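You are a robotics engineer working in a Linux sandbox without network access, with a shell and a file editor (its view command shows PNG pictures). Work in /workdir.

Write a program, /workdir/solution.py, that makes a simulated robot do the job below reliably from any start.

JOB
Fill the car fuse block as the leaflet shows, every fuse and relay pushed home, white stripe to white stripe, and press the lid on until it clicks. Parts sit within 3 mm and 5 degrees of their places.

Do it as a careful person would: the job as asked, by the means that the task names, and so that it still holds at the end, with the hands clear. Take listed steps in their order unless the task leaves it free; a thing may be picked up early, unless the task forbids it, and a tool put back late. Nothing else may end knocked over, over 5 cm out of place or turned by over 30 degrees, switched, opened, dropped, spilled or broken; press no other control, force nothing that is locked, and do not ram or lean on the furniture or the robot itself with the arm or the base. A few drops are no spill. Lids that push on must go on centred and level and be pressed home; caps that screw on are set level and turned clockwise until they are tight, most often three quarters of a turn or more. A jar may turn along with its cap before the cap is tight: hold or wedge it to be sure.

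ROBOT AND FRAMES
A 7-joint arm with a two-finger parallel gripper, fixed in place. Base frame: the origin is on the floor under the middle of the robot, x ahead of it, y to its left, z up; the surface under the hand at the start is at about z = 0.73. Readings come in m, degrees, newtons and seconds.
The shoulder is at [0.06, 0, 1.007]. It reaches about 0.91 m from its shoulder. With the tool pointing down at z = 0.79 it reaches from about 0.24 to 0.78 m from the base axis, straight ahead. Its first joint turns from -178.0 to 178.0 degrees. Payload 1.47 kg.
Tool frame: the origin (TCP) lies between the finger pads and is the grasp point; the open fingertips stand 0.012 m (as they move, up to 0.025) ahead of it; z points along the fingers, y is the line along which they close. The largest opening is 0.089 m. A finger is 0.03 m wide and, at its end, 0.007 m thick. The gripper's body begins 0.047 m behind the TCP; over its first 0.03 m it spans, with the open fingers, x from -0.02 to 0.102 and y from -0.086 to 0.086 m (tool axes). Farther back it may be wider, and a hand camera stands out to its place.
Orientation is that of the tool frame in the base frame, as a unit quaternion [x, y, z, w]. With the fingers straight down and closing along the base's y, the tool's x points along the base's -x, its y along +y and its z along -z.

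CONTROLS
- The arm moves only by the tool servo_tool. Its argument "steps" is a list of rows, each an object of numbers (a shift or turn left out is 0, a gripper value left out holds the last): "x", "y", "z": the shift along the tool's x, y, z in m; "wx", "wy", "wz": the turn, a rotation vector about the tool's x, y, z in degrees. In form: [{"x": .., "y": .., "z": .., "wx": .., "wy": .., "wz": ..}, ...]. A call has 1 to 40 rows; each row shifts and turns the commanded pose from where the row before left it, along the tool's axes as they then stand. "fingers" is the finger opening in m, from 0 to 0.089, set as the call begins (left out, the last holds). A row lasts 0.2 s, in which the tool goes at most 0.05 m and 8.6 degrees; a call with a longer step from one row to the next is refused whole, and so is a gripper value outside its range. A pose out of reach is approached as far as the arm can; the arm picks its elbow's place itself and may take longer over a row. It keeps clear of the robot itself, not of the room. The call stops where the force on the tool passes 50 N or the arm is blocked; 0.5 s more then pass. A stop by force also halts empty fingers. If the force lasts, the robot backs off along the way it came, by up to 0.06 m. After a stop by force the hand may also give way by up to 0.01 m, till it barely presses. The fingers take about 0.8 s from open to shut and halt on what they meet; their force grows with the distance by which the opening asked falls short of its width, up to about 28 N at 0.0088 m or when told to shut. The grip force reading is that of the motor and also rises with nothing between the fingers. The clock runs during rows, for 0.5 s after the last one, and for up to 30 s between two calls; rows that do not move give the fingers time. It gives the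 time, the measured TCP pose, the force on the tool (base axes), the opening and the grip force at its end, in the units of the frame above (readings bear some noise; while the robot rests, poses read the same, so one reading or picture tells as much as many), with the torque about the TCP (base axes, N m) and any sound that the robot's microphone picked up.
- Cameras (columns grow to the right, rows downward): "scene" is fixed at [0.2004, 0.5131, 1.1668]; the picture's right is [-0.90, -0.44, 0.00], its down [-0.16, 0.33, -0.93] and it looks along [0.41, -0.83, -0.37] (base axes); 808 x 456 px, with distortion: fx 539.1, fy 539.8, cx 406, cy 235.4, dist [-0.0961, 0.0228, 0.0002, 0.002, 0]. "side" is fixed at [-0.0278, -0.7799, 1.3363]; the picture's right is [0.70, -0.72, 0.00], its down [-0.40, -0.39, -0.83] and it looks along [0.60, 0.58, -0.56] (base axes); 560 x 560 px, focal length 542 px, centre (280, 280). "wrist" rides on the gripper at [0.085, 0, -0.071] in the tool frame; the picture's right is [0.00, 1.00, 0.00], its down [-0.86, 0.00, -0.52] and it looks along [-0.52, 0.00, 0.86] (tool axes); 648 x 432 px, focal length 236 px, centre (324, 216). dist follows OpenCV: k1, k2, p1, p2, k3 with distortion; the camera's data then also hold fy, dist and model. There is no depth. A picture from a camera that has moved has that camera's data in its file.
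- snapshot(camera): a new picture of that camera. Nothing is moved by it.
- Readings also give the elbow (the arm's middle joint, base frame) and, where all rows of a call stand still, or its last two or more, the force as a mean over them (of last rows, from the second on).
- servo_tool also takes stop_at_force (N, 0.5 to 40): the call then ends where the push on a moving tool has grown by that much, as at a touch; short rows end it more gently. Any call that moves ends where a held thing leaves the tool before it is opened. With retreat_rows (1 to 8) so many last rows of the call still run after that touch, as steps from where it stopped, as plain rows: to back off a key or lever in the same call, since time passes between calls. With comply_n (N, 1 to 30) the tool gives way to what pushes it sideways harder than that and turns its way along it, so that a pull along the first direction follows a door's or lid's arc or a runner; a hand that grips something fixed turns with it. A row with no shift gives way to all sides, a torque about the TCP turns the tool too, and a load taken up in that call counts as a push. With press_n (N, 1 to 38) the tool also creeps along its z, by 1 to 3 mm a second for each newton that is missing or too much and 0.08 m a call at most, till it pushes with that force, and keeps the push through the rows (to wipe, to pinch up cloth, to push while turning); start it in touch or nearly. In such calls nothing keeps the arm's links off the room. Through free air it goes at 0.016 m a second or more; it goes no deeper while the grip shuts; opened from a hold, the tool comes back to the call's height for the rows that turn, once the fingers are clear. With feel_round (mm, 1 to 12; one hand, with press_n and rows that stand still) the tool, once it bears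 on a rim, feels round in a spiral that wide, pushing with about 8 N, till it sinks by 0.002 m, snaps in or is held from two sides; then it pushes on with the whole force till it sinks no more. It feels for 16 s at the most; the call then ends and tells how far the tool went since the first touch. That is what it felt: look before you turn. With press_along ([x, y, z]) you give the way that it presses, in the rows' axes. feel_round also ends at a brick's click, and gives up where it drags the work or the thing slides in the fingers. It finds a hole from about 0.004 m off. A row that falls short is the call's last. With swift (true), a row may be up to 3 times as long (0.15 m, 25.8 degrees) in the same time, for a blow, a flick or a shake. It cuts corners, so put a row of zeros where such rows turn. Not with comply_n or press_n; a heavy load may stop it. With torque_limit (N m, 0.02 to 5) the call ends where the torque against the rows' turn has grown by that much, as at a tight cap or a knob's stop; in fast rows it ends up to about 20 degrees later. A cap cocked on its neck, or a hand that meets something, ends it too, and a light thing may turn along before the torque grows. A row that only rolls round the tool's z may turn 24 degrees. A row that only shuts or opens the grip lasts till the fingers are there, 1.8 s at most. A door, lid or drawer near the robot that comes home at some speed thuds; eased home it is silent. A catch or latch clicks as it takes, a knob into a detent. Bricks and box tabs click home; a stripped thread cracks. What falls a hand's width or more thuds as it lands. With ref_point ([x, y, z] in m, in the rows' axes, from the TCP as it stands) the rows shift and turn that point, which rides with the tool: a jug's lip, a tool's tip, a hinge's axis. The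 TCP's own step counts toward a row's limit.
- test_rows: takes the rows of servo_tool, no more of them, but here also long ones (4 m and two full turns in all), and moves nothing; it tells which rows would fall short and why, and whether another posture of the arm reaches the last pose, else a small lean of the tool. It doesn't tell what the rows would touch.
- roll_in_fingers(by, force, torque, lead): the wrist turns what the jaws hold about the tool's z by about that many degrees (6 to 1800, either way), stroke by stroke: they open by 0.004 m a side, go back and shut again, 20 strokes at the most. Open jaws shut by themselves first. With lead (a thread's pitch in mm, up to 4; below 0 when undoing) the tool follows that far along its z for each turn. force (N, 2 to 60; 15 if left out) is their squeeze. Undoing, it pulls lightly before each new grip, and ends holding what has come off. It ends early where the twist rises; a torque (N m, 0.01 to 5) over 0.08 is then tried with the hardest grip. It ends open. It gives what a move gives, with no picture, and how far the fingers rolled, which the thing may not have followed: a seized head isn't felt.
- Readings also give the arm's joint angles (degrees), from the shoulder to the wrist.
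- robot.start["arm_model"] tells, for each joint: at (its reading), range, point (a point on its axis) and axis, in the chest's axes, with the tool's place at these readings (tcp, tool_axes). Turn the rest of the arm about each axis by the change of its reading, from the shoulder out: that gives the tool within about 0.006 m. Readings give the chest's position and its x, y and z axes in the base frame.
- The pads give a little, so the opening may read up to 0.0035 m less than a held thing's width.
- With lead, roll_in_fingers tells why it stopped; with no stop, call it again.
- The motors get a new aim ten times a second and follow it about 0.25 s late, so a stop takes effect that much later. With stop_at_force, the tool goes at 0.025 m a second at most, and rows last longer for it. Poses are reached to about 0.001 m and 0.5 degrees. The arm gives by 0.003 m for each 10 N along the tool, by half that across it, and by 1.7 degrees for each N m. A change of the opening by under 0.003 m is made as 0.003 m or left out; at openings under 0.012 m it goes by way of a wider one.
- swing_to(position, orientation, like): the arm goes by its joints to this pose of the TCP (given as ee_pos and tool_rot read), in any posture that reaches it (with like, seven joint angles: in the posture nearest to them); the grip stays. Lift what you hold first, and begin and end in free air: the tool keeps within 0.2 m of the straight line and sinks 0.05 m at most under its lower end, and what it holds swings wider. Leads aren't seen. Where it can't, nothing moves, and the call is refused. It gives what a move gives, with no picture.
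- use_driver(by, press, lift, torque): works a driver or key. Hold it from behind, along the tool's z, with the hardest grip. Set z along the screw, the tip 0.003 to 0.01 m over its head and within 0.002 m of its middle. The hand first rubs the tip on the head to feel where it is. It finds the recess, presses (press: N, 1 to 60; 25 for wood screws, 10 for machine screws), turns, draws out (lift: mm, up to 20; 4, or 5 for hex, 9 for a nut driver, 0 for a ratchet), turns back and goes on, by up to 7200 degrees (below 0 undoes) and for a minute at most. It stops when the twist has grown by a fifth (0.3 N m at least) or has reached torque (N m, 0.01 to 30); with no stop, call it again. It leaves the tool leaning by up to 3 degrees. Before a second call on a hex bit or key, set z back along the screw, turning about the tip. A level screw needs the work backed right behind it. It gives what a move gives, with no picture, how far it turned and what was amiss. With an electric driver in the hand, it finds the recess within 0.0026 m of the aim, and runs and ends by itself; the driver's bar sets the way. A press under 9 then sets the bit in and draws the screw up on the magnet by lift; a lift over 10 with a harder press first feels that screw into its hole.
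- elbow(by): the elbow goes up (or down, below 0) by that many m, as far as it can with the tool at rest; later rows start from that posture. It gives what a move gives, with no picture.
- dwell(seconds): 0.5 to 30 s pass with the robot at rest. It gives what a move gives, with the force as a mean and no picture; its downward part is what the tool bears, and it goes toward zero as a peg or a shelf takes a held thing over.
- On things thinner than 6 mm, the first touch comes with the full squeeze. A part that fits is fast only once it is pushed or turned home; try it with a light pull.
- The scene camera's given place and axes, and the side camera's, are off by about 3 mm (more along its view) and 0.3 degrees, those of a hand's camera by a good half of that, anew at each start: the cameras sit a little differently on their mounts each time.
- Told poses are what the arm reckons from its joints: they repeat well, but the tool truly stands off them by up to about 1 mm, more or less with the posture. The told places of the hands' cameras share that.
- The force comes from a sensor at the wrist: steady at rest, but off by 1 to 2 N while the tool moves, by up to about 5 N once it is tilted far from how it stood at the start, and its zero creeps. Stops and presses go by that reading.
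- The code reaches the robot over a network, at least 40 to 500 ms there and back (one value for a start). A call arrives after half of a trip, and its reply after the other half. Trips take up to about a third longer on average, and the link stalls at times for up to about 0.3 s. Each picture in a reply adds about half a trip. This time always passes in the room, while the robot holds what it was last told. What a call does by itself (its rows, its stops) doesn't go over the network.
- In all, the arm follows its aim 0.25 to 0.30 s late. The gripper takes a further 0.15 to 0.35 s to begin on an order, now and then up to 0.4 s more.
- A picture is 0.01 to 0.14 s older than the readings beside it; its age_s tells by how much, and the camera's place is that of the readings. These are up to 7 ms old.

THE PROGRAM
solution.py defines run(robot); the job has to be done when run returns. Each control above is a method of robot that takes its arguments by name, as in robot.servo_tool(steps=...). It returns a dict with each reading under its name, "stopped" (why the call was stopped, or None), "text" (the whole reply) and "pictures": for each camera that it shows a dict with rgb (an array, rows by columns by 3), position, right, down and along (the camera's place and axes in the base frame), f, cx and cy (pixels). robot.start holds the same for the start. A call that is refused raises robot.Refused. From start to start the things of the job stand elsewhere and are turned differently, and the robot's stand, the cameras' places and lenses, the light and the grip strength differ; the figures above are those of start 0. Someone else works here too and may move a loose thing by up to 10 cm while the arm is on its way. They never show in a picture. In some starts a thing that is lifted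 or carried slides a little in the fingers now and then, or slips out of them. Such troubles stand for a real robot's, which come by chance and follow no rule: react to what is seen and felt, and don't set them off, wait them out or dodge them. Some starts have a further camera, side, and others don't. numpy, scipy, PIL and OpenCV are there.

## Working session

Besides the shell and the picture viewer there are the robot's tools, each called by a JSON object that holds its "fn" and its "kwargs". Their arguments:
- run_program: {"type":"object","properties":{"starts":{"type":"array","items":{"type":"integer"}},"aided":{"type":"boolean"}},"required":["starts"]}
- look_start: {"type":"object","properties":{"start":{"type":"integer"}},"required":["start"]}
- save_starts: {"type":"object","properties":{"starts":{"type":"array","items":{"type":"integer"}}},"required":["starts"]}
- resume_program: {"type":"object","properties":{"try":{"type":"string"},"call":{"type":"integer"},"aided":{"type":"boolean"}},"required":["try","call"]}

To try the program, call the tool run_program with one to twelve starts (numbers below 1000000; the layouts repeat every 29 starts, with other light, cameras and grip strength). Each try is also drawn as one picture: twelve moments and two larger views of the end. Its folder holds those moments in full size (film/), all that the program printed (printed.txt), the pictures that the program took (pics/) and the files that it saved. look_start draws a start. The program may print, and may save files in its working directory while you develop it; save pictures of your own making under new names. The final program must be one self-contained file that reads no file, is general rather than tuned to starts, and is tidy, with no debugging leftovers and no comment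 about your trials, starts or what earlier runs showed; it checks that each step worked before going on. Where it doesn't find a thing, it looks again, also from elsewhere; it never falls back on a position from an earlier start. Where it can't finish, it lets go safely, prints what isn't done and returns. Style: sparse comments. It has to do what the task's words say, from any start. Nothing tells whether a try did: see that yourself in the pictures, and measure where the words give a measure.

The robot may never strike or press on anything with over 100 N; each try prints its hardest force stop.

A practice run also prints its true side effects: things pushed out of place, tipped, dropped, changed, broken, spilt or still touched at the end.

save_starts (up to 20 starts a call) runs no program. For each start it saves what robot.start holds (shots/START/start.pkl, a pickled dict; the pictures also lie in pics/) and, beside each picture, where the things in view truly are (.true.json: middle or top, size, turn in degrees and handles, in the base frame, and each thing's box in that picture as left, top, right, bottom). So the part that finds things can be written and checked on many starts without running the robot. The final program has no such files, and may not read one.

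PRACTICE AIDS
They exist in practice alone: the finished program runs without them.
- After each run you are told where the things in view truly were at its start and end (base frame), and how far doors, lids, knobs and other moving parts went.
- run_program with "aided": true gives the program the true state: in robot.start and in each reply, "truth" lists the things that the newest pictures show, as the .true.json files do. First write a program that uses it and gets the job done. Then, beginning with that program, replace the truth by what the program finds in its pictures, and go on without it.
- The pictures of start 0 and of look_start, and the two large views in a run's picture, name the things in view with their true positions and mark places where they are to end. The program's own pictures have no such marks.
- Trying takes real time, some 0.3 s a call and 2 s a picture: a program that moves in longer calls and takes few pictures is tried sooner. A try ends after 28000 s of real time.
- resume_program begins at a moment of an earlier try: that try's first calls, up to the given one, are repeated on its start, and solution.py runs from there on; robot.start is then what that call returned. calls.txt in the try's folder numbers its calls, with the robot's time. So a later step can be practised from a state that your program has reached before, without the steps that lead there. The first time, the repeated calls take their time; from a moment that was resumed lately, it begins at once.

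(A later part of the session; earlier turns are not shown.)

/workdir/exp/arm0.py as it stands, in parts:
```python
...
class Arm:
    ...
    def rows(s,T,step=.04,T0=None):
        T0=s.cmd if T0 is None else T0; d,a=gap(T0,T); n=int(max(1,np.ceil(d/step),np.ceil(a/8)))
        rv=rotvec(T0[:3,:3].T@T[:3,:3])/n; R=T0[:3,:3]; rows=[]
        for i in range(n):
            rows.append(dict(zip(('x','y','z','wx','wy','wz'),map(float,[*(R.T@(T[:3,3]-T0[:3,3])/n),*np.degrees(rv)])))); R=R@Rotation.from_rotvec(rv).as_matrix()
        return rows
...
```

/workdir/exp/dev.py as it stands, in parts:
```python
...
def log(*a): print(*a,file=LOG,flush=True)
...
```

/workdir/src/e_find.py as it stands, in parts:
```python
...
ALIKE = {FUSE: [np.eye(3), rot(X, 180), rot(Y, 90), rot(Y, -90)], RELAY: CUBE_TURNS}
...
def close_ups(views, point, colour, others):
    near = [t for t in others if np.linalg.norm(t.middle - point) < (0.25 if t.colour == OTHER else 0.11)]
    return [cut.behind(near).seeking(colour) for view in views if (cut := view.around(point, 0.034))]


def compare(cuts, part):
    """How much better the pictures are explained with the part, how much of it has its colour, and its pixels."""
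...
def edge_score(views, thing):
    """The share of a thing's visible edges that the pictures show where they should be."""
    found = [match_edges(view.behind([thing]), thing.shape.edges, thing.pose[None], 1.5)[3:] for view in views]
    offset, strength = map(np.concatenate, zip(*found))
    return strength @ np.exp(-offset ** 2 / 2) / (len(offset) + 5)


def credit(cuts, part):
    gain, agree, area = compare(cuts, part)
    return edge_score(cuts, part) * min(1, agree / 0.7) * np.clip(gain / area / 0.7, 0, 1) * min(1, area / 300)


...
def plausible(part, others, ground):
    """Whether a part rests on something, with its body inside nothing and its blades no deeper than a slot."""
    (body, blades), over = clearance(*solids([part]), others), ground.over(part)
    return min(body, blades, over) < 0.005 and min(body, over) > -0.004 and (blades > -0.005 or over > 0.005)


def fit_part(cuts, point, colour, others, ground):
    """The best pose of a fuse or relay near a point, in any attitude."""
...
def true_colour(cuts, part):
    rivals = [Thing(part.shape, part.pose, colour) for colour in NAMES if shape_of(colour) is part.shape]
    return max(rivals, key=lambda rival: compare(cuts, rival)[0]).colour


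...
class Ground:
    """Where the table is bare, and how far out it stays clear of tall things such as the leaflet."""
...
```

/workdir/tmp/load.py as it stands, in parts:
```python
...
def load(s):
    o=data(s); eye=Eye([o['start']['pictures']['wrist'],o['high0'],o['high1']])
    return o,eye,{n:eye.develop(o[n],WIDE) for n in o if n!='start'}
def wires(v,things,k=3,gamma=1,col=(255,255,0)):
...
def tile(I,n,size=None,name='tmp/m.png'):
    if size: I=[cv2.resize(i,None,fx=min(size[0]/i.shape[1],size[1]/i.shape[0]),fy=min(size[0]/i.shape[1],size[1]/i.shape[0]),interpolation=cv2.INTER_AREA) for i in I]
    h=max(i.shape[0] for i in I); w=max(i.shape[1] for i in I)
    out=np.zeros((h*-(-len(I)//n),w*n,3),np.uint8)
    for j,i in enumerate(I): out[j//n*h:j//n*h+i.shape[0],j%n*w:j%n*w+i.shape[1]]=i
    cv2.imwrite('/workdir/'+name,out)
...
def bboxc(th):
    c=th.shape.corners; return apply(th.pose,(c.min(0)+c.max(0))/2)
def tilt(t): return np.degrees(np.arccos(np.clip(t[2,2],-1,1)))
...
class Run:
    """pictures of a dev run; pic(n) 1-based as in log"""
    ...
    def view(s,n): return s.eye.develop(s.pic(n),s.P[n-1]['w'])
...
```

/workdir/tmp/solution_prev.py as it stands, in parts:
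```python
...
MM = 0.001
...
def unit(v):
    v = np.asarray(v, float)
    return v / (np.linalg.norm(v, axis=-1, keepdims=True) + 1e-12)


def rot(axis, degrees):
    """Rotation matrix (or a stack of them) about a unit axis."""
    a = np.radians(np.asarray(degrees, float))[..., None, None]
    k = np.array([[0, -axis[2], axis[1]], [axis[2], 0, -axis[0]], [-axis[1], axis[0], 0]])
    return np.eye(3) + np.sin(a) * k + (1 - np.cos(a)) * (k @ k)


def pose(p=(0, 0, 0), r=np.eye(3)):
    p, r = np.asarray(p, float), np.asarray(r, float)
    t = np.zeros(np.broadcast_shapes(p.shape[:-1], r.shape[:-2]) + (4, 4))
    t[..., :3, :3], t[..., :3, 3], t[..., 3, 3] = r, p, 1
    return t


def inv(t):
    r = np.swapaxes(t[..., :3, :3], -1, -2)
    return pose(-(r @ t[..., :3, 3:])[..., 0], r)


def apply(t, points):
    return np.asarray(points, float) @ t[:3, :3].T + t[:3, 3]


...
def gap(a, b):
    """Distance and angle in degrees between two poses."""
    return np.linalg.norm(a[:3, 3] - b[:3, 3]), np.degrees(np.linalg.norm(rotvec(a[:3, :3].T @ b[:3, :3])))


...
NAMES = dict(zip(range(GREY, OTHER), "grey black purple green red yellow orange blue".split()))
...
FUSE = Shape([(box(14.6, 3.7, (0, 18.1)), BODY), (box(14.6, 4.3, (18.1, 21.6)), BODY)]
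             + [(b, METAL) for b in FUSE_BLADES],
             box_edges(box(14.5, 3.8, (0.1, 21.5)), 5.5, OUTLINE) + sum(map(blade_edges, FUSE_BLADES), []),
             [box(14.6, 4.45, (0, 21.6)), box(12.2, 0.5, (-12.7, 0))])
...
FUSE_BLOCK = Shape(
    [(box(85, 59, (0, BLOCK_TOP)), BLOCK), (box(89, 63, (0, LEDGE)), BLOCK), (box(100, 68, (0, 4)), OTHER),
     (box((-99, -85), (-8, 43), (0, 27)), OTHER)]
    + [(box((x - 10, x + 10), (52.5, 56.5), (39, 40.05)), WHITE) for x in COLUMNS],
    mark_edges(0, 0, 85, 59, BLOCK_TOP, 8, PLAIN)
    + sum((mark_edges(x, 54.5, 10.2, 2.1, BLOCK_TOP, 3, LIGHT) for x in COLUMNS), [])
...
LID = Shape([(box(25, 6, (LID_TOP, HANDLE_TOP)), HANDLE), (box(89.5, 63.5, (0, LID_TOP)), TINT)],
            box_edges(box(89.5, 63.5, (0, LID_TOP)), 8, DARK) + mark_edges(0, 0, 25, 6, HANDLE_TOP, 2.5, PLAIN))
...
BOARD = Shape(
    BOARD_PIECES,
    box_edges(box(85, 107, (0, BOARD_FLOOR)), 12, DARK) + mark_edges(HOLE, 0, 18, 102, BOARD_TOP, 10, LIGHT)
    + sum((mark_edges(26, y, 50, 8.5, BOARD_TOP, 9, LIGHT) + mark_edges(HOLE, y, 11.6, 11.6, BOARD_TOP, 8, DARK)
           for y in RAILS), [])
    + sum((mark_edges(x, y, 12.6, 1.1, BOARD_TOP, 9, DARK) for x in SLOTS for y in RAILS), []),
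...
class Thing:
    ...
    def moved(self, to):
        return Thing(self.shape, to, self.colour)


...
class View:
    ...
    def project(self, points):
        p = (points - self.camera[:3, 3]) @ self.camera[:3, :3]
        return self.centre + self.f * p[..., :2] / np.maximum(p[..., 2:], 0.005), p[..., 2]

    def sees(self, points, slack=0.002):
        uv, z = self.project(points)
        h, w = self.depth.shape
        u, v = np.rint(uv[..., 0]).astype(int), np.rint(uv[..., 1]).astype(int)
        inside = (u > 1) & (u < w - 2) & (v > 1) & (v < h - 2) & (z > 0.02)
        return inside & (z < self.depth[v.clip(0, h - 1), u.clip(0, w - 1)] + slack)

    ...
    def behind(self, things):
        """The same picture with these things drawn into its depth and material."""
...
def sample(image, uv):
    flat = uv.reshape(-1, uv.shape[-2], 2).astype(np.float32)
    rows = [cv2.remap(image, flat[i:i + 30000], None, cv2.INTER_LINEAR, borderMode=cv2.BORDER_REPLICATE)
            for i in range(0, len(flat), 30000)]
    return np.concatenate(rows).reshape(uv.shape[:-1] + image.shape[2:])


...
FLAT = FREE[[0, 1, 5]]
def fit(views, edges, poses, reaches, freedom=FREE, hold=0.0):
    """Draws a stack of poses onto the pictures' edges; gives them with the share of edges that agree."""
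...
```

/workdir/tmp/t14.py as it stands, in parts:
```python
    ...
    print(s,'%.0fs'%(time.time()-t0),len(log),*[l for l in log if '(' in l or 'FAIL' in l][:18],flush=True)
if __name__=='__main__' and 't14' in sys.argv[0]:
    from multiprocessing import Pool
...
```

```bash
cd /workdir && cat tmp/t10.py; ls runs | tail -50 | tr '\n' ' '; ls data; du -sh runs data
```

```text
exec(open('/workdir/tmp/load.py').read())
big=pickle.load(open('tmp/big.pkl','rb')); out={}
WANT=[GREY,BLACK,BLACK,PURPLE,GREEN,RED,YELLOW,ORANGE,YELLOW,ORANGE,BLUE,GREEN]
for s in map(int,sys.argv[1:] or SETS):
    o,eye,V=load(s); tr=[t for t in truths(o) if 'maxi' in t['name'] or 'cube' in t['name']]
    R=[V[k] for k in V if k[0]=='r']; known=[Thing(sh,t) for sh,t in zip((FUSE_BLOCK,BOARD,LID),big[s])]
    known[1].pose=fit(R,BOARD.edges,known[1].pose[None],(3,2,1.5),FLAT)[0][0]
    kin=Kinematics(o['start']); g=Ground(kin,list(V.values()),known,.73)
    t0=time.time(); F=find_parts(R,WANT,known,known[1].middle,.25,g); t0=time.time()-t0
    out[s]=([k.pose for k in known],[(p.colour,p.pose) for p in F],kin.__dict__,g.horizon,g.bare); E=[]; bad=''
    for t in tr:
        c=[p for p in F if NAMES[p.colour]==t['name'].split()[0]]
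        p=min(c,key=lambda p:np.linalg.norm(bboxc(p)-t['centre']),default=None)
        if p is None: bad+=f"\n   missing {t['name']} {t['centre']} {t['tilt']}"; continue
        e=np.linalg.norm(bboxc(p)-t['centre'])*1000; dt=tilt(p.pose)-t['tilt']; E.append((e,abs(dt)))
        dy=wrap(yaw(p.pose)-t['yaw']+180) if p.shape is RELAY and abs(p.pose[2,0])<.9 else 0
        if e>2.5 or abs(dt)>5 or abs(dy)>6: bad+=f"\n   {t['name']} {t['centre']} tilt {t['tilt']} err {e:.1f} dtilt {dt:.0f} dyaw {dy:.0f}"
    l=[t for t in truths(o) if 'leaf' in t['name']][0]; b,r=kin.polar(apply(pose([*l['centre'][:2],.73],rot(Z,l['yaw'])),[[x,-.0965,0] for x in(-.2,-.1,0,.1,.2)]))
    print(s,len(F),'%.1fs'%t0,np.median(E,0),'hor','%.2f'%(g.horizon.min()-r.min()),len(g.bare),bad)
if len(sys.argv)<2: pickle.dump(out,open('tmp/scenes.pkl','wb'))
037_start21 038_start21 039_start21 040_start27 041_start21 042_start27 043_start21 044_start27 045_start21 046_start27 047_start20 047_start24 047_start25 047_start6 048_start0 049_start12 049_start18 049_start19 049_start20 049_start25 049_start27 049_start28 049_start3 049_start5 049_start6 049_start8 051_start100010 051_start1001 051_start2002 051_start300012 051_start4004 051_start49 051_start5005 051_start700016 051_start800017 051_start8008 051_start90009 051_start950019 052_start200011 052_start29 052_start3003 052_start35 052_start38 052_start39 052_start40 052_start4004 052_start500014 052_start600015 052_start6006 052_start999020 lid34
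s0.pkl
s1.pkl
s10.pkl
s11.pkl
s12.pkl
s13.pkl
s16.pkl
s18.pkl
s2.pkl
s20.pkl
s21.pkl
s22.pkl
s23.pkl
s3.pkl
s4.pkl
s5.pkl
s8.pkl
s9.pkl
4.0G	runs
237M	data
```

```bash
cd /workdir && grep -n "SURVEY\|LOCATE\|tracked" runs/052_start29/log.txt | cut -c1-200 | head -20; cat > tmp/t60.py <<'E'
exec(open('/workdir/tmp/load.py').read())
R=Run('052_start29')
def big(R,n):
    out=[]
    for word,sh,dy in (('car fuse block',FUSE_BLOCK,0),('board',BOARD,0)):
        for k in sorted(range(len(R.P)),key=lambda k:abs(k-n+1)):
            t=[t for t in R.P[k]['truth'] or [] if word in t['name']]
            if t: out.append(t[0]); break
    return out
print(big(R,76)); print([t['name'] for t in R.P[75]['truth']])
E
python tmp/t60.py
```

```text
11:LOCATE <lid [ 483.1 -537.6  758. ] t0 y165> [-1.6 -0.5  0. ][0.  0.  0.1]
16:LOCATE <block [ 626.6 -281.6  750. ] t0 y-19> [-0.3  1.6  0. ][0.  0.  0.2]
29:SURVEY 0.7295301522210862 [<block [ 626.6 -281.6  750. ] t0 y-19>, <lid [ 483.1 -537.6  758. ] t0 y165>, <board [606.4 -50.8 741.5] t0 y-90>, <blue [731.5 -14.6 736.4] t100 y65>, <orange [491.  -40
1270: tracked <lid [ 481.2 -533.8  758. ] t0 y165> [ 2.8 -3.1  0. ][ 0.   0.  -0.2]
1425: tracked <block [ 626.2 -279.1  750. ] t0 y-19> [-1.2  2.2  0. ][0. 0. 0.]
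1550: tracked <block [ 628.2 -281.4  750. ] t0 y-20> [ 2.6 -1.5  0. ][ 0.   0.  -0.2]
1555: tracked <block [ 626.5 -278.9  750. ] t0 y-19> [-2.5  1.7  0. ][0.  0.  0.3]
[{'name': 'car fuse block', 'centre': [0.628, -0.282, 0.75], 'size': [0.2, 0.136, 0.04], 'yaw': -19.0, 'tilt': 0, 'foot_top_z': [0.73, 0.77]}, {'name': 'fuse and relay board', 'centre': [0.608, -0.051, 0.742], 'size': [0.17, 0.214, 0.024], 'yaw': -90.0, 'tilt': 0, 'foot_top_z': [0.73, 0.754]}]
['car fuse block', 'green maxi fuse', 'red maxi fuse', 'yellow maxi fuse', 'orange maxi fuse', 'yellow maxi fuse', 'orange maxi fuse', 'blue maxi fuse', 'green maxi fuse', 'grey cube relay', 'black cube relay', 'black cube relay', 'purple cube relay', 'fuse block lid', 'fuse and relay board']
```

```bash
cd /workdir && cat > tmp/t60.py <<'E'
exec(open('/workdir/tmp/load.py').read())
def known_of(R,ns,V):
    T=R.P[ns[0]-1]['truth']; K=[]
    for word,sh in (('car fuse block',FUSE_BLOCK),('board',BOARD),('lid',LID)):
        t=[t for n in ns for t in R.P[n-1]['truth'] if word in t['name']]
        if t and t[0]['tilt']<3:
            p=pose([*t[0]['centre'][:2],t[0]['foot_top_z'][0]-.0004],rot(Z,t[0]['yaw']))
            K.append(Thing(sh,fit(V,sh.edges,p[None],(3,2,1.5),FLAT,hold=3)[0][0]))
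    return K
if __name__=='__main__':
  R=Run('052_start29'); g=Ground.__new__(Ground); g.z=.7295
  for ns,pt in (((76,77,78),(.5225,-.0464,.7643)),((103,104,105),(.596,-.309,.781))):
    V=[R.view(n) for n in ns]; K=known_of(R,ns,V); cuts=close_ups(V,np.array(pt),ORANGE,K)
    part=fit_part(cuts,np.array(pt),ORANGE,K,g); about=pose(FUSE.middle)
    poses,score=fit(cuts,FUSE.edges,part.pose@about@pose(r=ALIKE[FUSE])@inv(about),(4,3,2,2,1.5,1.5))
    for p,s in zip(poses,score):
        t=Thing(FUSE,p,ORANGE); print(t.middle*1000,'t%.0f'%tilt(p),'%.2f'%s,compare(cuts,t),plausible(t,K,g),'%.2f'%edge_score(cuts,t))
  V=[R.view(75)]; K=known_of(R,(75,),V); part=Thing(FUSE,pose([.5225,-.0464,.7535],rot(Z,-90)),ORANGE); cuts=close_ups(V,part.middle,ORANGE,K)
  t=part.moved(fit(cuts,FUSE.edges,part.pose[None],(3,2,1.5,1.5),FLAT,hold=1)[0][0]); print(gap(t.pose,part.pose),edge_score(cuts,t),compare(cuts,t),edge_score(cuts,part),compare(cuts,part))
  c=cuts[0]; tile([wires(c,[t],5),cv2.resize(np.uint8(np.dstack([c.share*255]*3)),None,fx=5,fy=5,interpolation=0)],2)
  print(c.rgb[c.behind([t]).label==ORANGE][::25].astype(int), R.eye.gain)
E
python tmp/t60.py
```

```text
[522.8  -46.07 765.98] t179 0.32 (np.float32(5131.6836), np.float64(0.7641555883801083), np.int64(2031)) True 0.46
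[522.86 -46.18 766.12] t1 0.32 (np.float32(5018.0117), np.float64(0.7074801504387798), np.int64(2393)) True 0.54
[523.2  -43.5  762.78] t85 0.20 (np.float32(3700.654), np.float64(0.6898768077129084), np.int64(1867)) False 0.36
[523.28 -43.76 762.49] t97 0.22 (np.float32(4035.3948), np.float64(0.694731124388919), np.int64(1841)) False 0.39
[ 597.31 -309.33  780.03] t0 0.51 (np.float32(10557.967), np.float64(0.9731375358166189), np.int64(2792)) True 0.63
[ 597.32 -309.31  780.11] t180 0.47 (np.float32(10321.447), np.float64(0.9890939597315436), np.int64(2384)) True 0.62
[ 594.9  -308.56  778.12] t105 0.21 (np.float32(7853.321), np.float64(0.9657534246575342), np.int64(2190)) False 0.32
[ 596.   -311.57  776.77] t95 0.27 (np.float32(6550.1426), np.float64(0.9353846153846154), np.int64(1950)) False 0.38
(np.float64(0.00041361632225548933), np.float64(0.1498708950758467)) 0.39176643512972364 (np.float32(246.85849), np.float64(0.2887323943661972), np.int64(568)) 0.35231895649565104 (np.float32(235.15952), np.float64(0.2702205882352941), np.int64(544))
[[187 129  72]
 [172  91  30]
 [186 108  47]
 [194  95  25]
 [194  95  26]
 [195 101  27]
 [205 138  59]
 [203 151  97]
 [199 156 124]
 [206 158 101]
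 [205 150  70]
 [202 150  73]
 [199 151  86]
 [200 151  91]
 [180 133  84]
 [196 152 106]
 [200 166 118]
 [205 199 175]
 [201 170 121]
 [203 148  70]
 [192 143  91]
 [203 149  82]
 [203 144  86]] [0.81 0.83 0.88]
```

View /workdir/tmp/m.png

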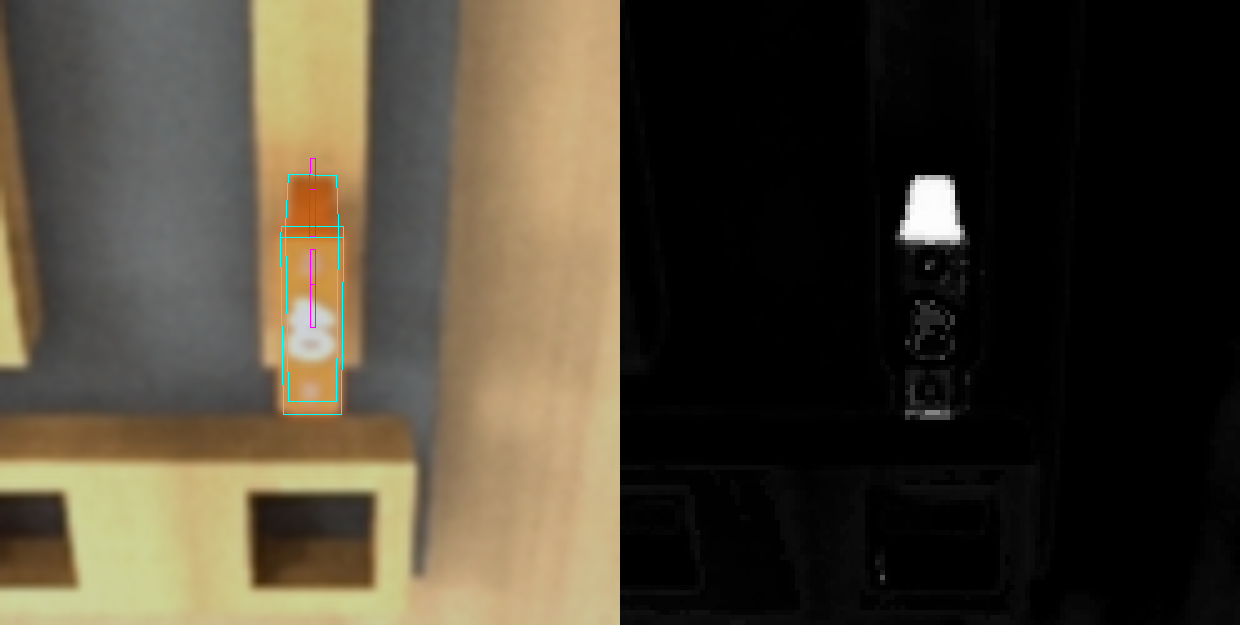

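```bash
cd /workdir && cat > tmp/t61.py <<'E'
# collects close-up cases (cuts, true-matched pose) of parts from aided runs -> tmp/cases/<run>.pkl
import os,re as _re
__name__='x'
exec(open('/workdir/tmp/t60.py').read())
os.makedirs('tmp/cases',exist_ok=True)
COL={v:k for k,v in NAMES.items()}
for name in sys.argv[1:]:
    R=Run(name); groups=[]; cur=[]
    for l in open(R.dir+'/log.txt'):
        m=_re.match(r'\s+pic (\d+) look<look_round',l)
        if m: cur.append(int(m[1]))
        elif l.startswith(('RECOUNT','SURVEY')): groups.append(cur); cur=[]
        elif l.startswith(('LOCATE','MOVE')): cur=[]
    out=[]
    for ns in groups:
        if len(ns)<2: continue
        V=[R.view(n) for n in ns]; K=known_of(R,ns,V); T={}
        for n in ns:
            for t in R.P[n-1]['truth']:
                if ('maxi' in t['name'] or 'cube' in t['name']) and not any(np.linalg.norm(np.subtract(c,t['centre']))<.003 for c in T): T[tuple(t['centre'])]=t
        out.append((ns,[((FUSE_BLOCK,BOARD,LID).index(k.shape),k.pose) for k in K],list(T.values())))
    pickle.dump(out,open(f'tmp/cases/{name}.pkl','wb'))
    sat=np.mean([ (R.pic(n)['rgb'][...,0]>250).mean() for n in groups[0]])
    print(name,R.eye.gain,'%.3f'%sat,len(out),flush=True)
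E
python tmp/t61.py $(ls runs | grep "^049\|^047") > tmp/a.txt 2>&1 & python tmp/t61.py $(ls runs | grep "^05[12]") > tmp/b.txt 2>&1; wait; cat tmp/a.txt tmp/b.txt | sort -k2 | cut -c1-70 | paste - - 
```

```text
052_start35 [0.81 0.78 0.76] 0.058 4	052_start29 [0.81 0.83 0.88] 0.253 22
051_start49 [0.87 0.91 0.97] 0.140 5	051_start300012 [0.87 0.94 0.99] 0.043 11
051_start5005 [0.88 0.86 0.87] 0.003 2	049_start8 [0.9  0.91 0.95] 0.002 3
051_start8008 [0.91 0.88 0.87] 0.038 2	052_start600015 [0.92 0.88 0.85] 0.053 6
049_start3 [0.93 0.92 0.9 ] 0.004 11	049_start19 [0.93 0.95 1.  ] 0.007 11
049_start12 [0.94 0.96 1.  ] 0.003 9	047_start25 [0.94 0.97 1.01] 0.006 1
049_start5 [0.95 0.94 0.94] 0.004 11	051_start90009 [0.95 0.94 1.  ] 0.001 3
052_start38 [0.95 0.95 1.  ] 0.014 3	049_start25 [0.98 1.01 1.05] 0.009 7
052_start999020 [0.99 0.92 0.89] 0.001 3	049_start28 [1.   0.96 0.97] 0.007 7
052_start200011 [1.01 0.98 1.  ] 0.000 3	049_start27 [1.01 1.   1.06] 0.002 2
052_start500014 [1.02 1.   1.  ] 0.000 7	052_start3003 [1.02 1.02 1.07] 0.000 2
051_start800017 [1.02 1.06 1.11] 0.001 16	051_start950019 [1.03 1.02 1.05] 0.000 7
052_start39 [1.03 1.04 1.12] 0.000 5	051_start4004 [1.04 1.06 1.07] 0.000 5
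052_start4004 [1.04 1.06 1.07] 0.001 7	052_start6006 [1.05 1.06 1.12] 0.000 14
049_start6 [1.07 1.04 1.06] 0.006 4	047_start6 [1.07 1.04 1.06] 0.007 1
052_start40 [1.09 1.04 1.03] 0.001 8	047_start20 [1.09 1.04 1.04] 0.000 1
051_start700016 [1.09 1.07 1.03] 0.000 6	049_start20 [1.11 1.06 1.06] 0.000 20
049_start18 [1.11 1.11 1.08] 0.001 6	047_start24 [1.14 1.09 1.05] 0.001 1
051_start100010 [1.18 1.16 1.21] 0.000 13	051_start2002 [1.24 1.24 1.32] 0.000 7
051_start1001 [1.28 1.29 1.31] 0.012 11	
```

```bash
cd /workdir && cp -r src bak/src_ctx9a && cat > tmp/t62.py <<'E'
# fits every well-seen part of the cases; usage: t62.py tag k n
import os
exec(open('/workdir/tmp/load.py').read())
COL={v:k for k,v in NAMES.items()}; tag,k,n=sys.argv[1],int(sys.argv[2]),int(sys.argv[3]); out=[]
g=Ground.__new__(Ground); g.z=.7297
PT=np.array([[[(x,y,z) for x in range(-14,15)] for y in range(-3,4)] for z in (21.6,0)])*MM
for f in sorted(glob.glob('tmp/cases/*'+(sys.argv[4] if len(sys.argv)>4 else '')+'.pkl'))[k::n]:
    name=f.split('/')[-1][:-4]; R=Run(name); done=Counter()
    for ns,K,T in pickle.load(open(f,'rb')):
        K=[Thing((FUSE_BLOCK,BOARD,LID)[i],p) for i,p in K]; V=None
        cams=np.array([R.P[i-1]['position'] for i in ns])
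        for t in T:
            c=np.array(t['centre']); key=(t['name'],tuple((c*200).round()),t['tilt']//10)
            if np.linalg.norm((cams.mean(0)-c)[:2])>(.2 if len(ns)>4 else .09) or done[key]>=(6 if t['tilt']>120 else 1): continue
            done[key]+=1; V=V or [R.view(i) for i in ns]; col=COL[t['name'].split()[0]]
            pt=c+.006*np.cos(np.radians(t['tilt']))*Z; cuts=close_ups(V,pt,col,K)
            if len(cuts)<2: continue
            p=fit_part(cuts,pt,col,K,g); a=pose(p.shape.middle); fl=p.moved(p.pose@a@pose(r=rot(X,180))@inv(a))
            e,ef=(np.linalg.norm(bboxc(q)-c)*1000 for q in (p,fl)); good=p if e<ef else fl; P=apply(good.pose,PT.reshape(-1,3)).reshape(PT.shape)
            pat=[(sample(v.rgb,v.project(P)[0]),v.sees(P),apply(inv(good.pose),v.camera[:3,3])-p.shape.middle) for v in cuts] if p.shape is FUSE else None
            out.append(dict(run=name,ns=ns,t=t,col=col,e=e,ef=ef,dt=tilt(p.pose)-t['tilt'],credit=credit(cuts,p),tc=true_colour(cuts,p),pat=pat,pose=good.pose))
pickle.dump(out,open(f'tmp/fits_{tag}{k}.pkl','wb'))
E
time (OMP_NUM_THREADS=1 python tmp/t62.py old 0 2 & OMP_NUM_THREADS=1 python tmp/t62.py old 1 2; wait)
cat > tmp/t63.py <<'E'
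exec(open('/workdir/tmp/load.py').read())
F=sum((pickle.load(open(f,'rb')) for f in glob.glob(f'tmp/fits_{sys.argv[1]}?.pkl')),[]); print(len(F),'median credit',{NAMES[c]:np.percentile([f['credit'] for f in F if f['col']==c],[5,50]) for c in NAMES})
for f in F:
    if f['e']>3.5 or abs(f['dt'])>8 or f['credit']<.42 or f['tc']!=f['col']: print(f['run'],f['ns'][0],len(f['ns']),NAMES[f['col']],f['t']['centre'],f['t']['tilt'],'e%.1f ef%.1f dt%.0f cr%.2f'%(f['e'],f['ef'],f['dt'],f['credit']),NAMES[f['tc']] if f['tc']!=f['col'] else '')
E
python tmp/t63.py old
```

```text
696 median credit {'grey': array([0.51, 0.65]), 'black': array([0.31, 0.66]), 'purple': array([0.58, 0.68]), 'green': array([0.57, 0.67]), 'red': array([0.56, 0.67]), 'yellow': array([0.58, 0.68]), 'orange': array([0.53, 0.68]), 'blue': array([0.59, 0.69])}
049_start20 72 3 black [0.508, -0.261, 0.777] 1 e2.2 ef10.8 dt6 cr0.11 
052_start6006 8 6 black [0.482, 0.566, 0.761] 0 e5.7 ef6.2 dt89 cr0.42 
052_start6006 32 3 black [0.225, 0.532, 0.748] 0 e5.0 ef7.6 dt103 cr0.32 
052_start6006 114 3 black [0.601, 0.328, 0.777] 0 e0.9 ef11.1 dt3 cr0.05 
049_start12 8 6 black [0.664, -0.056, 0.753] 90 e7.0 ef6.5 dt20 cr0.26 
049_start25 82 3 orange [0.521, -0.141, 0.775] 1 e6.0 ef18.4 dt3 cr0.50 
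051_start700016 52 3 grey [0.599, -0.267, 0.777] 1 e1.1 ef11.2 dt1 cr0.38 
051_start700016 52 3 black [0.64, -0.26, 0.777] 1 e0.9 ef10.7 dt2 cr0.22 
051_start700016 52 3 black [0.681, -0.253, 0.777] 1 e3.0 ef10.9 dt7 cr0.03 
051_start8008 8 6 black [0.336, 0.434, 0.744] 90 e12.0 ef1.5 dt1 cr0.42 
052_start29 76 3 orange [0.523, -0.047, 0.758] 0 e14.2 ef2.1 dt179 cr0.46 
052_start29 103 3 orange [0.597, -0.311, 0.787] 180 e13.3 ef1.8 dt-179 cr0.62 
052_start29 103 3 grey [0.581, -0.227, 0.777] 0 e4.8 ef10.7 dt12 cr0.31 
052_start29 103 3 black [0.62, -0.241, 0.777] 0 e1.2 ef11.1 dt1 cr0.40 
052_start29 103 3 black [0.66, -0.255, 0.777] 0 e1.3 ef10.9 dt1 cr0.32 
052_start29 109 3 orange [0.595, -0.311, 0.787] 180 e13.3 ef1.2 dt-179 cr0.62 
052_start29 112 3 orange [0.595, -0.312, 0.787] 180 e12.9 ef1.4 dt-179 cr0.54 
052_start29 118 3 orange [0.596, -0.311, 0.787] 180 e13.9 ef1.9 dt-180 cr0.56 
052_start29 121 3 orange [0.592, -0.31, 0.787] 180 e12.9 ef1.6 dt-179 cr0.62 
052_start29 127 3 orange [0.595, -0.311, 0.787] 180 e13.2 ef1.5 dt-179 cr0.58 
052_start29 133 3 orange [0.595, -0.311, 0.787] 180 e13.2 ef1.1 dt-179 cr0.58 
052_start29 136 3 orange [0.59, -0.31, 0.787] 180 e13.4 ef1.6 dt-179 cr0.64 
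052_start29 167 3 orange [0.636, 0.008, 0.771] 180 e15.0 ef3.0 dt-178 cr0.47 
052_start29 197 3 orange [0.637, 0.012, 0.763] 135 e5.2 ef11.8 dt-21 cr0.37 
real	4m10.242s
user	7m47.482s
sys	0m0.968s
```

```bash
cd /workdir && cat > tmp/t64.py <<'E'
exec(open('/workdir/tmp/load.py').read())
F=sum((pickle.load(open(f,'rb')) for f in glob.glob('tmp/fits_old?.pkl')),[]); rows={}
rng=np.random.default_rng(0)
for f in F:
    if f['pat'] and min(f['e'],f['ef'])<3.5:
        for rgb,seen,eye in f['pat']:
            c=unit(eye)[2]; end=int(c<0)
            if abs(c)>.3 and seen[end,:,9:20].all(): rows.setdefault((f['col'],end),[]).append((abs(c),rgb[end],np.linalg.norm(eye)))
I=[]
for key in sorted(rows):
    r=sorted(rows[key],key=lambda x:x[0]); print(key,len(r))
    for i in np.linspace(0,len(r)-1,8).astype(int):
        im=cv2.resize(np.uint8(r[i][1][...,::-1].clip(0,255)),None,fx=5,fy=5,interpolation=0); im=np.pad(im,((16,2),(2,2),(0,0))); cv2.putText(im,'%.2f %.2f'%(r[i][0],r[i][2]),(2,12),0,.4,(255,255,255),1); I.append(im)
tile(I,8)
pickle.dump(rows,open('tmp/rows.pkl','wb'))
E
python tmp/t64.py
```

```text
(11, 0) 160
(11, 1) 107
(12, 0) 78
(12, 1) 60
(13, 0) 179
(13, 1) 100
(14, 0) 170
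(14, 1) 124
(15, 0) 78
(15, 1) 52
```

View /workdir/tmp/m.png

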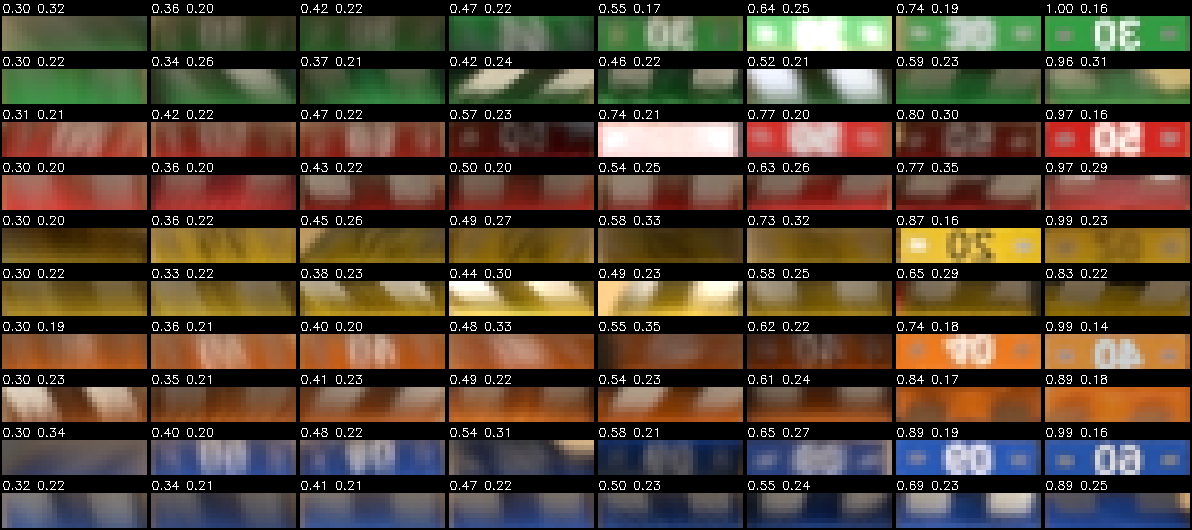

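```bash
cd /workdir && cat > tmp/t65.py <<'E'
exec(open('/workdir/tmp/load.py').read())
F=sum((pickle.load(open(f,'rb')) for f in glob.glob('tmp/fits_old?.pkl')),[])
xs=np.abs(np.arange(-14,15))
def feat(rgb):
    ch=np.ptp(rgb[1:6],axis=-1).mean(0)+5
    return np.log(ch[(xs>=6)&(xs<=12)].mean()/ch[xs<=3].mean())
rows=pickle.load(open('tmp/rows.pkl','rb'))
for k in sorted(rows):
    for lo,hi in((.3,.6),(.6,1.01)):
        v=[feat(r[1]) for r in rows[k] if lo<=r[0]<hi]
        print(NAMES[k[0]],'cap bottom'.split()[k[1]],lo,len(v),np.percentile(v,[0,5,50,95,100]),end='   ')
    print()
for lo,hi in((0,30),(30,70),(70,110),(110,181)):
  for yel in (0,1):
    v=[]
    for f in F:
        if f['pat'] and min(f['e'],f['ef'])<3.5 and lo<=f['t']['tilt']<hi and (f['col']==YELLOW)==yel:
            s=w=0
            for rgb,seen,eye in f['pat']:
                c=unit(eye)[2]; end=int(c<0)
                if abs(c)>.3 and seen[end].mean()>.9: s+=np.sign(c)*(abs(c)-.3)*np.tanh(feat(rgb[end])*5); w+=abs(c)-.3
            v.append(s/(w+.3))
    if v: print(lo,hi,yel,len(v),np.percentile(v,[0,2,10,50,90]))
E
python tmp/t65.py
```

```text
green cap 0.3 98 [-0.16  0.16  0.34  0.67  0.81]   green cap 0.6 62 [0.09 0.2  0.6  1.18 1.31]   
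green bottom 0.3 92 [-0.61 -0.37 -0.2  -0.02  0.2 ]   green bottom 0.6 15 [-0.48 -0.45 -0.22  0.    0.08]   
red cap 0.3 35 [0.16 0.23 0.35 0.65 0.88]   red cap 0.6 43 [-0.18  0.09  0.81  1.55  1.71]   
red bottom 0.3 39 [-0.67 -0.4  -0.22  0.29  0.37]   red bottom 0.6 21 [-0.85 -0.4  -0.22 -0.09 -0.  ]   
yellow cap 0.3 107 [-0.17 -0.06  0.05  0.17  0.21]   yellow cap 0.6 72 [-0.85 -0.16  0.06  0.28  0.32]   
yellow bottom 0.3 76 [-0.89 -0.43 -0.23 -0.04  0.01]   yellow bottom 0.6 24 [-1.06 -0.55 -0.27 -0.14 -0.07]   
orange cap 0.3 119 [0.03 0.18 0.36 0.57 0.86]   orange cap 0.6 51 [0.14 0.34 0.61 1.51 1.86]   
orange bottom 0.3 84 [-1.06 -0.59 -0.21 -0.07  0.12]   orange bottom 0.6 40 [-0.6  -0.49 -0.25 -0.04 -0.01]   
blue cap 0.3 48 [0.06 0.21 0.66 1.14 1.36]   blue cap 0.6 30 [-0.16  0.35  1.11  1.63  1.93]   
blue bottom 0.3 37 [-0.86 -0.71 -0.51 -0.27  0.03]   blue bottom 0.6 15 [-0.79 -0.77 -0.56 -0.21 -0.16]   
0 30 0 25 [0.62 0.64 0.68 0.83 0.86]
0 30 1 11 [-0.5  -0.47 -0.36  0.39  0.71]
30 70 0 10 [0.41 0.42 0.43 0.78 0.81]
30 70 1 7 [0.11 0.12 0.16 0.48 0.53]
70 110 0 335 [-0.04  0.    0.14  0.43  0.63]
70 110 1 102 [-0.19 -0.14  0.    0.19  0.52]
110 181 0 17 [0.4  0.45 0.55 0.62 0.72]
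110 181 1 2 [0.58 0.58 0.59 0.59 0.59]
```

```bash
cd /workdir && cat > tmp/t65.py <<'E'
exec(open('/workdir/tmp/load.py').read())
F=sum((pickle.load(open(f,'rb')) for f in glob.glob('tmp/fits_old?.pkl')),[])
xs=np.abs(np.arange(-14,15))
def mk(cx,cy,sx,sy,q,off):
    def feat(rgb):
        ch=np.log(np.ptp(rgb,axis=-1)+10); ys=np.abs(np.arange(-3,4))
        c=ch[ys<=cy][:,xs<=cx]; s=ch[np.isin(ys,sy)][:,np.isin(xs,sx)]
        return s.mean()-(np.percentile(c,q) if q else c.mean())+off
    return feat
for a in [(3,2,range(6,13),(2,),0,0),(3,2,range(6,13),(2,3),25,0),(3,2,(6,7,12),(2,),25,0),(2,2,(6,7),(0,1,2),25,0),(3,2,(6,7),(0,1,2),0,0),(3,2,(6,7),(0,1,2),25,0),(3,2,(7,),(2,),25,0)]:
  feat=mk(*a); print(a)
  for yel in (0,1):
    for lo,hi in((0,45),(45,110),(110,181)):
      v=[]
      for f in F:
        if f['pat'] and min(f['e'],f['ef'])<3.5 and lo<=f['t']['tilt']<hi and (f['col']==YELLOW)==yel:
            s=w=0
            for rgb,seen,eye in f['pat']:
                c=unit(eye)[2]; end=int(c<0)
                if abs(c)>.4 and seen[end].mean()>.9 and end==(lo>0): s+=(abs(c)-.4)*np.clip(feat(rgb[end]),-.2,.2); w+=abs(c)-.4
            if w>.1: v.append(s/w)
      print('  ',len(v),np.percentile(v,[0,10,50,90,100]),end='')
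    print()
E
python tmp/t65.py
```

```text
(3, 2, range(6, 13), (2,), 0, 0)
   25 [0.15 0.16 0.2  0.2  0.2 ]   88 [-0.2  -0.2  -0.19 -0.03  0.1 ]   17 [-0.2  -0.2  -0.17 -0.12 -0.11]
   11 [-0.08 -0.05  0.17  0.2   0.2 ]   25 [-0.2  -0.2  -0.19 -0.11 -0.07]   2 [-0.2  -0.2  -0.19 -0.19 -0.18]
(3, 2, range(6, 13), (2, 3), 25, 0)
   25 [0.18 0.19 0.2  0.2  0.2 ]   88 [-0.2  -0.2   0.    0.19  0.2 ]   17 [-0.2  -0.2  -0.17 -0.08 -0.05]
   11 [-0.05 -0.04  0.17  0.2   0.2 ]   25 [-0.2  -0.2  -0.07  0.09  0.18]   2 [-0.2  -0.19 -0.14 -0.1  -0.08]
(3, 2, (6, 7, 12), (2,), 25, 0)
   25 [0.17 0.18 0.2  0.2  0.2 ]   88 [-0.2  -0.2  -0.03  0.16  0.2 ]   17 [-0.2  -0.2  -0.14 -0.07 -0.03]
   11 [-0.02 -0.    0.19  0.2   0.2 ]   25 [-0.2  -0.2  -0.1   0.05  0.12]   2 [-0.2  -0.19 -0.15 -0.11 -0.1 ]
(2, 2, (6, 7), (0, 1, 2), 25, 0)
   25 [0.15 0.17 0.2  0.2  0.2 ]   88 [-0.2  -0.2  -0.14  0.05  0.2 ]   17 [-0.2  -0.2  -0.15 -0.11 -0.06]
   11 [0.01 0.03 0.2  0.2  0.2 ]   25 [-0.2  -0.2  -0.17 -0.01  0.01]   2 [-0.2 -0.2 -0.2 -0.2 -0.2]
(3, 2, (6, 7), (0, 1, 2), 0, 0)
   25 [0.15 0.17 0.2  0.2  0.2 ]   88 [-0.2  -0.2  -0.2  -0.09  0.05]   17 [-0.2  -0.2  -0.17 -0.15 -0.14]
   11 [-0.    0.01  0.19  0.2   0.2 ]   25 [-0.2  -0.2  -0.2  -0.16 -0.14]   2 [-0.2 -0.2 -0.2 -0.2 -0.2]
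(3, 2, (6, 7), (0, 1, 2), 25, 0)
   25 [0.16 0.17 0.2  0.2  0.2 ]   88 [-0.2  -0.2  -0.11  0.07  0.2 ]   17 [-0.2  -0.2  -0.14 -0.1  -0.05]
   11 [0.01 0.03 0.2  0.2  0.2 ]   25 [-0.2  -0.2  -0.12  0.01  0.03]   2 [-0.2  -0.2  -0.19 -0.19 -0.19]
(3, 2, (7,), (2,), 25, 0)
   25 [0.17 0.17 0.2  0.2  0.2 ]   88 [-0.2  -0.2  -0.07  0.15  0.2 ]   17 [-0.2  -0.2  -0.14 -0.07 -0.07]
   11 [0.01 0.02 0.19 0.2  0.2 ]   25 [-0.2  -0.2  -0.1   0.02  0.11]   2 [-0.2  -0.19 -0.15 -0.12 -0.11]
```

```bash
cd /workdir && cat src/a_base.py | head -20; cat tmp/sub.py; grep -n "ODDS\|EVIDENCE\|View(" src/*.py exp/dev.py tmp/load.py | cut -c1-60
```

```text
"""Fills the car fuse block as the leaflet shows and presses its lid on."""
import contextlib
import itertools
import re
from collections import Counter, namedtuple

import cv2
import numpy as np
from scipy import ndimage, sparse
from scipy.spatial.transform import Rotation

MM = 0.001
X, Y, Z = np.eye(3)


# ---------------------------------------------------------------- poses

def unit(v):
    v = np.asarray(v, float)
    return v / (np.linalg.norm(v, axis=-1, keepdims=True) + 1e-12)
def sub(p,*pairs):
    p='/workdir/'+p; s=open(p).read()
    for a,b in zip(pairs[::2],pairs[1::2]):
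        assert s.count(a)==1,(p,a,s.count(a)); s=s.replace(a,b)
    open(p,'w').write(s)
def cut(p,a,b,new):
    p='/workdir/'+p; s=open(p).read(); assert s.count(a)==1,(a,s.count(a)); i=s.index(a); j=s.index(b,i+1) if b else len(s)
    open(p,'w').write(s[:i]+new+s[j:])
src/c_shapes.py:41:ODDS = colour_odds()
src/c_shapes.py:42:EVIDENCE = np.log(ODDS / (ODDS + ODDS[OTH
src/d_view.py:49:        return View(rgb, colour_cell(rgb), 
src/d_view.py:88:        return View(self.rgb[cut].copy(), s
src/d_view.py:113:        return View(self.rgb, self.cell, s
src/d_view.py:119:        odds = ODDS[colour][self.cell]
src/d_view.py:120:        self.share = odds / (odds + ODDS[s
src/e_find.py:83:        gain += (EVIDENCE[label, cell] - EV
src/e_find.py:84:        agree += (EVIDENCE[part.colour, cel
src/e_find.py:211:            np.float32(EVIDENCE[TABLE][vie
```

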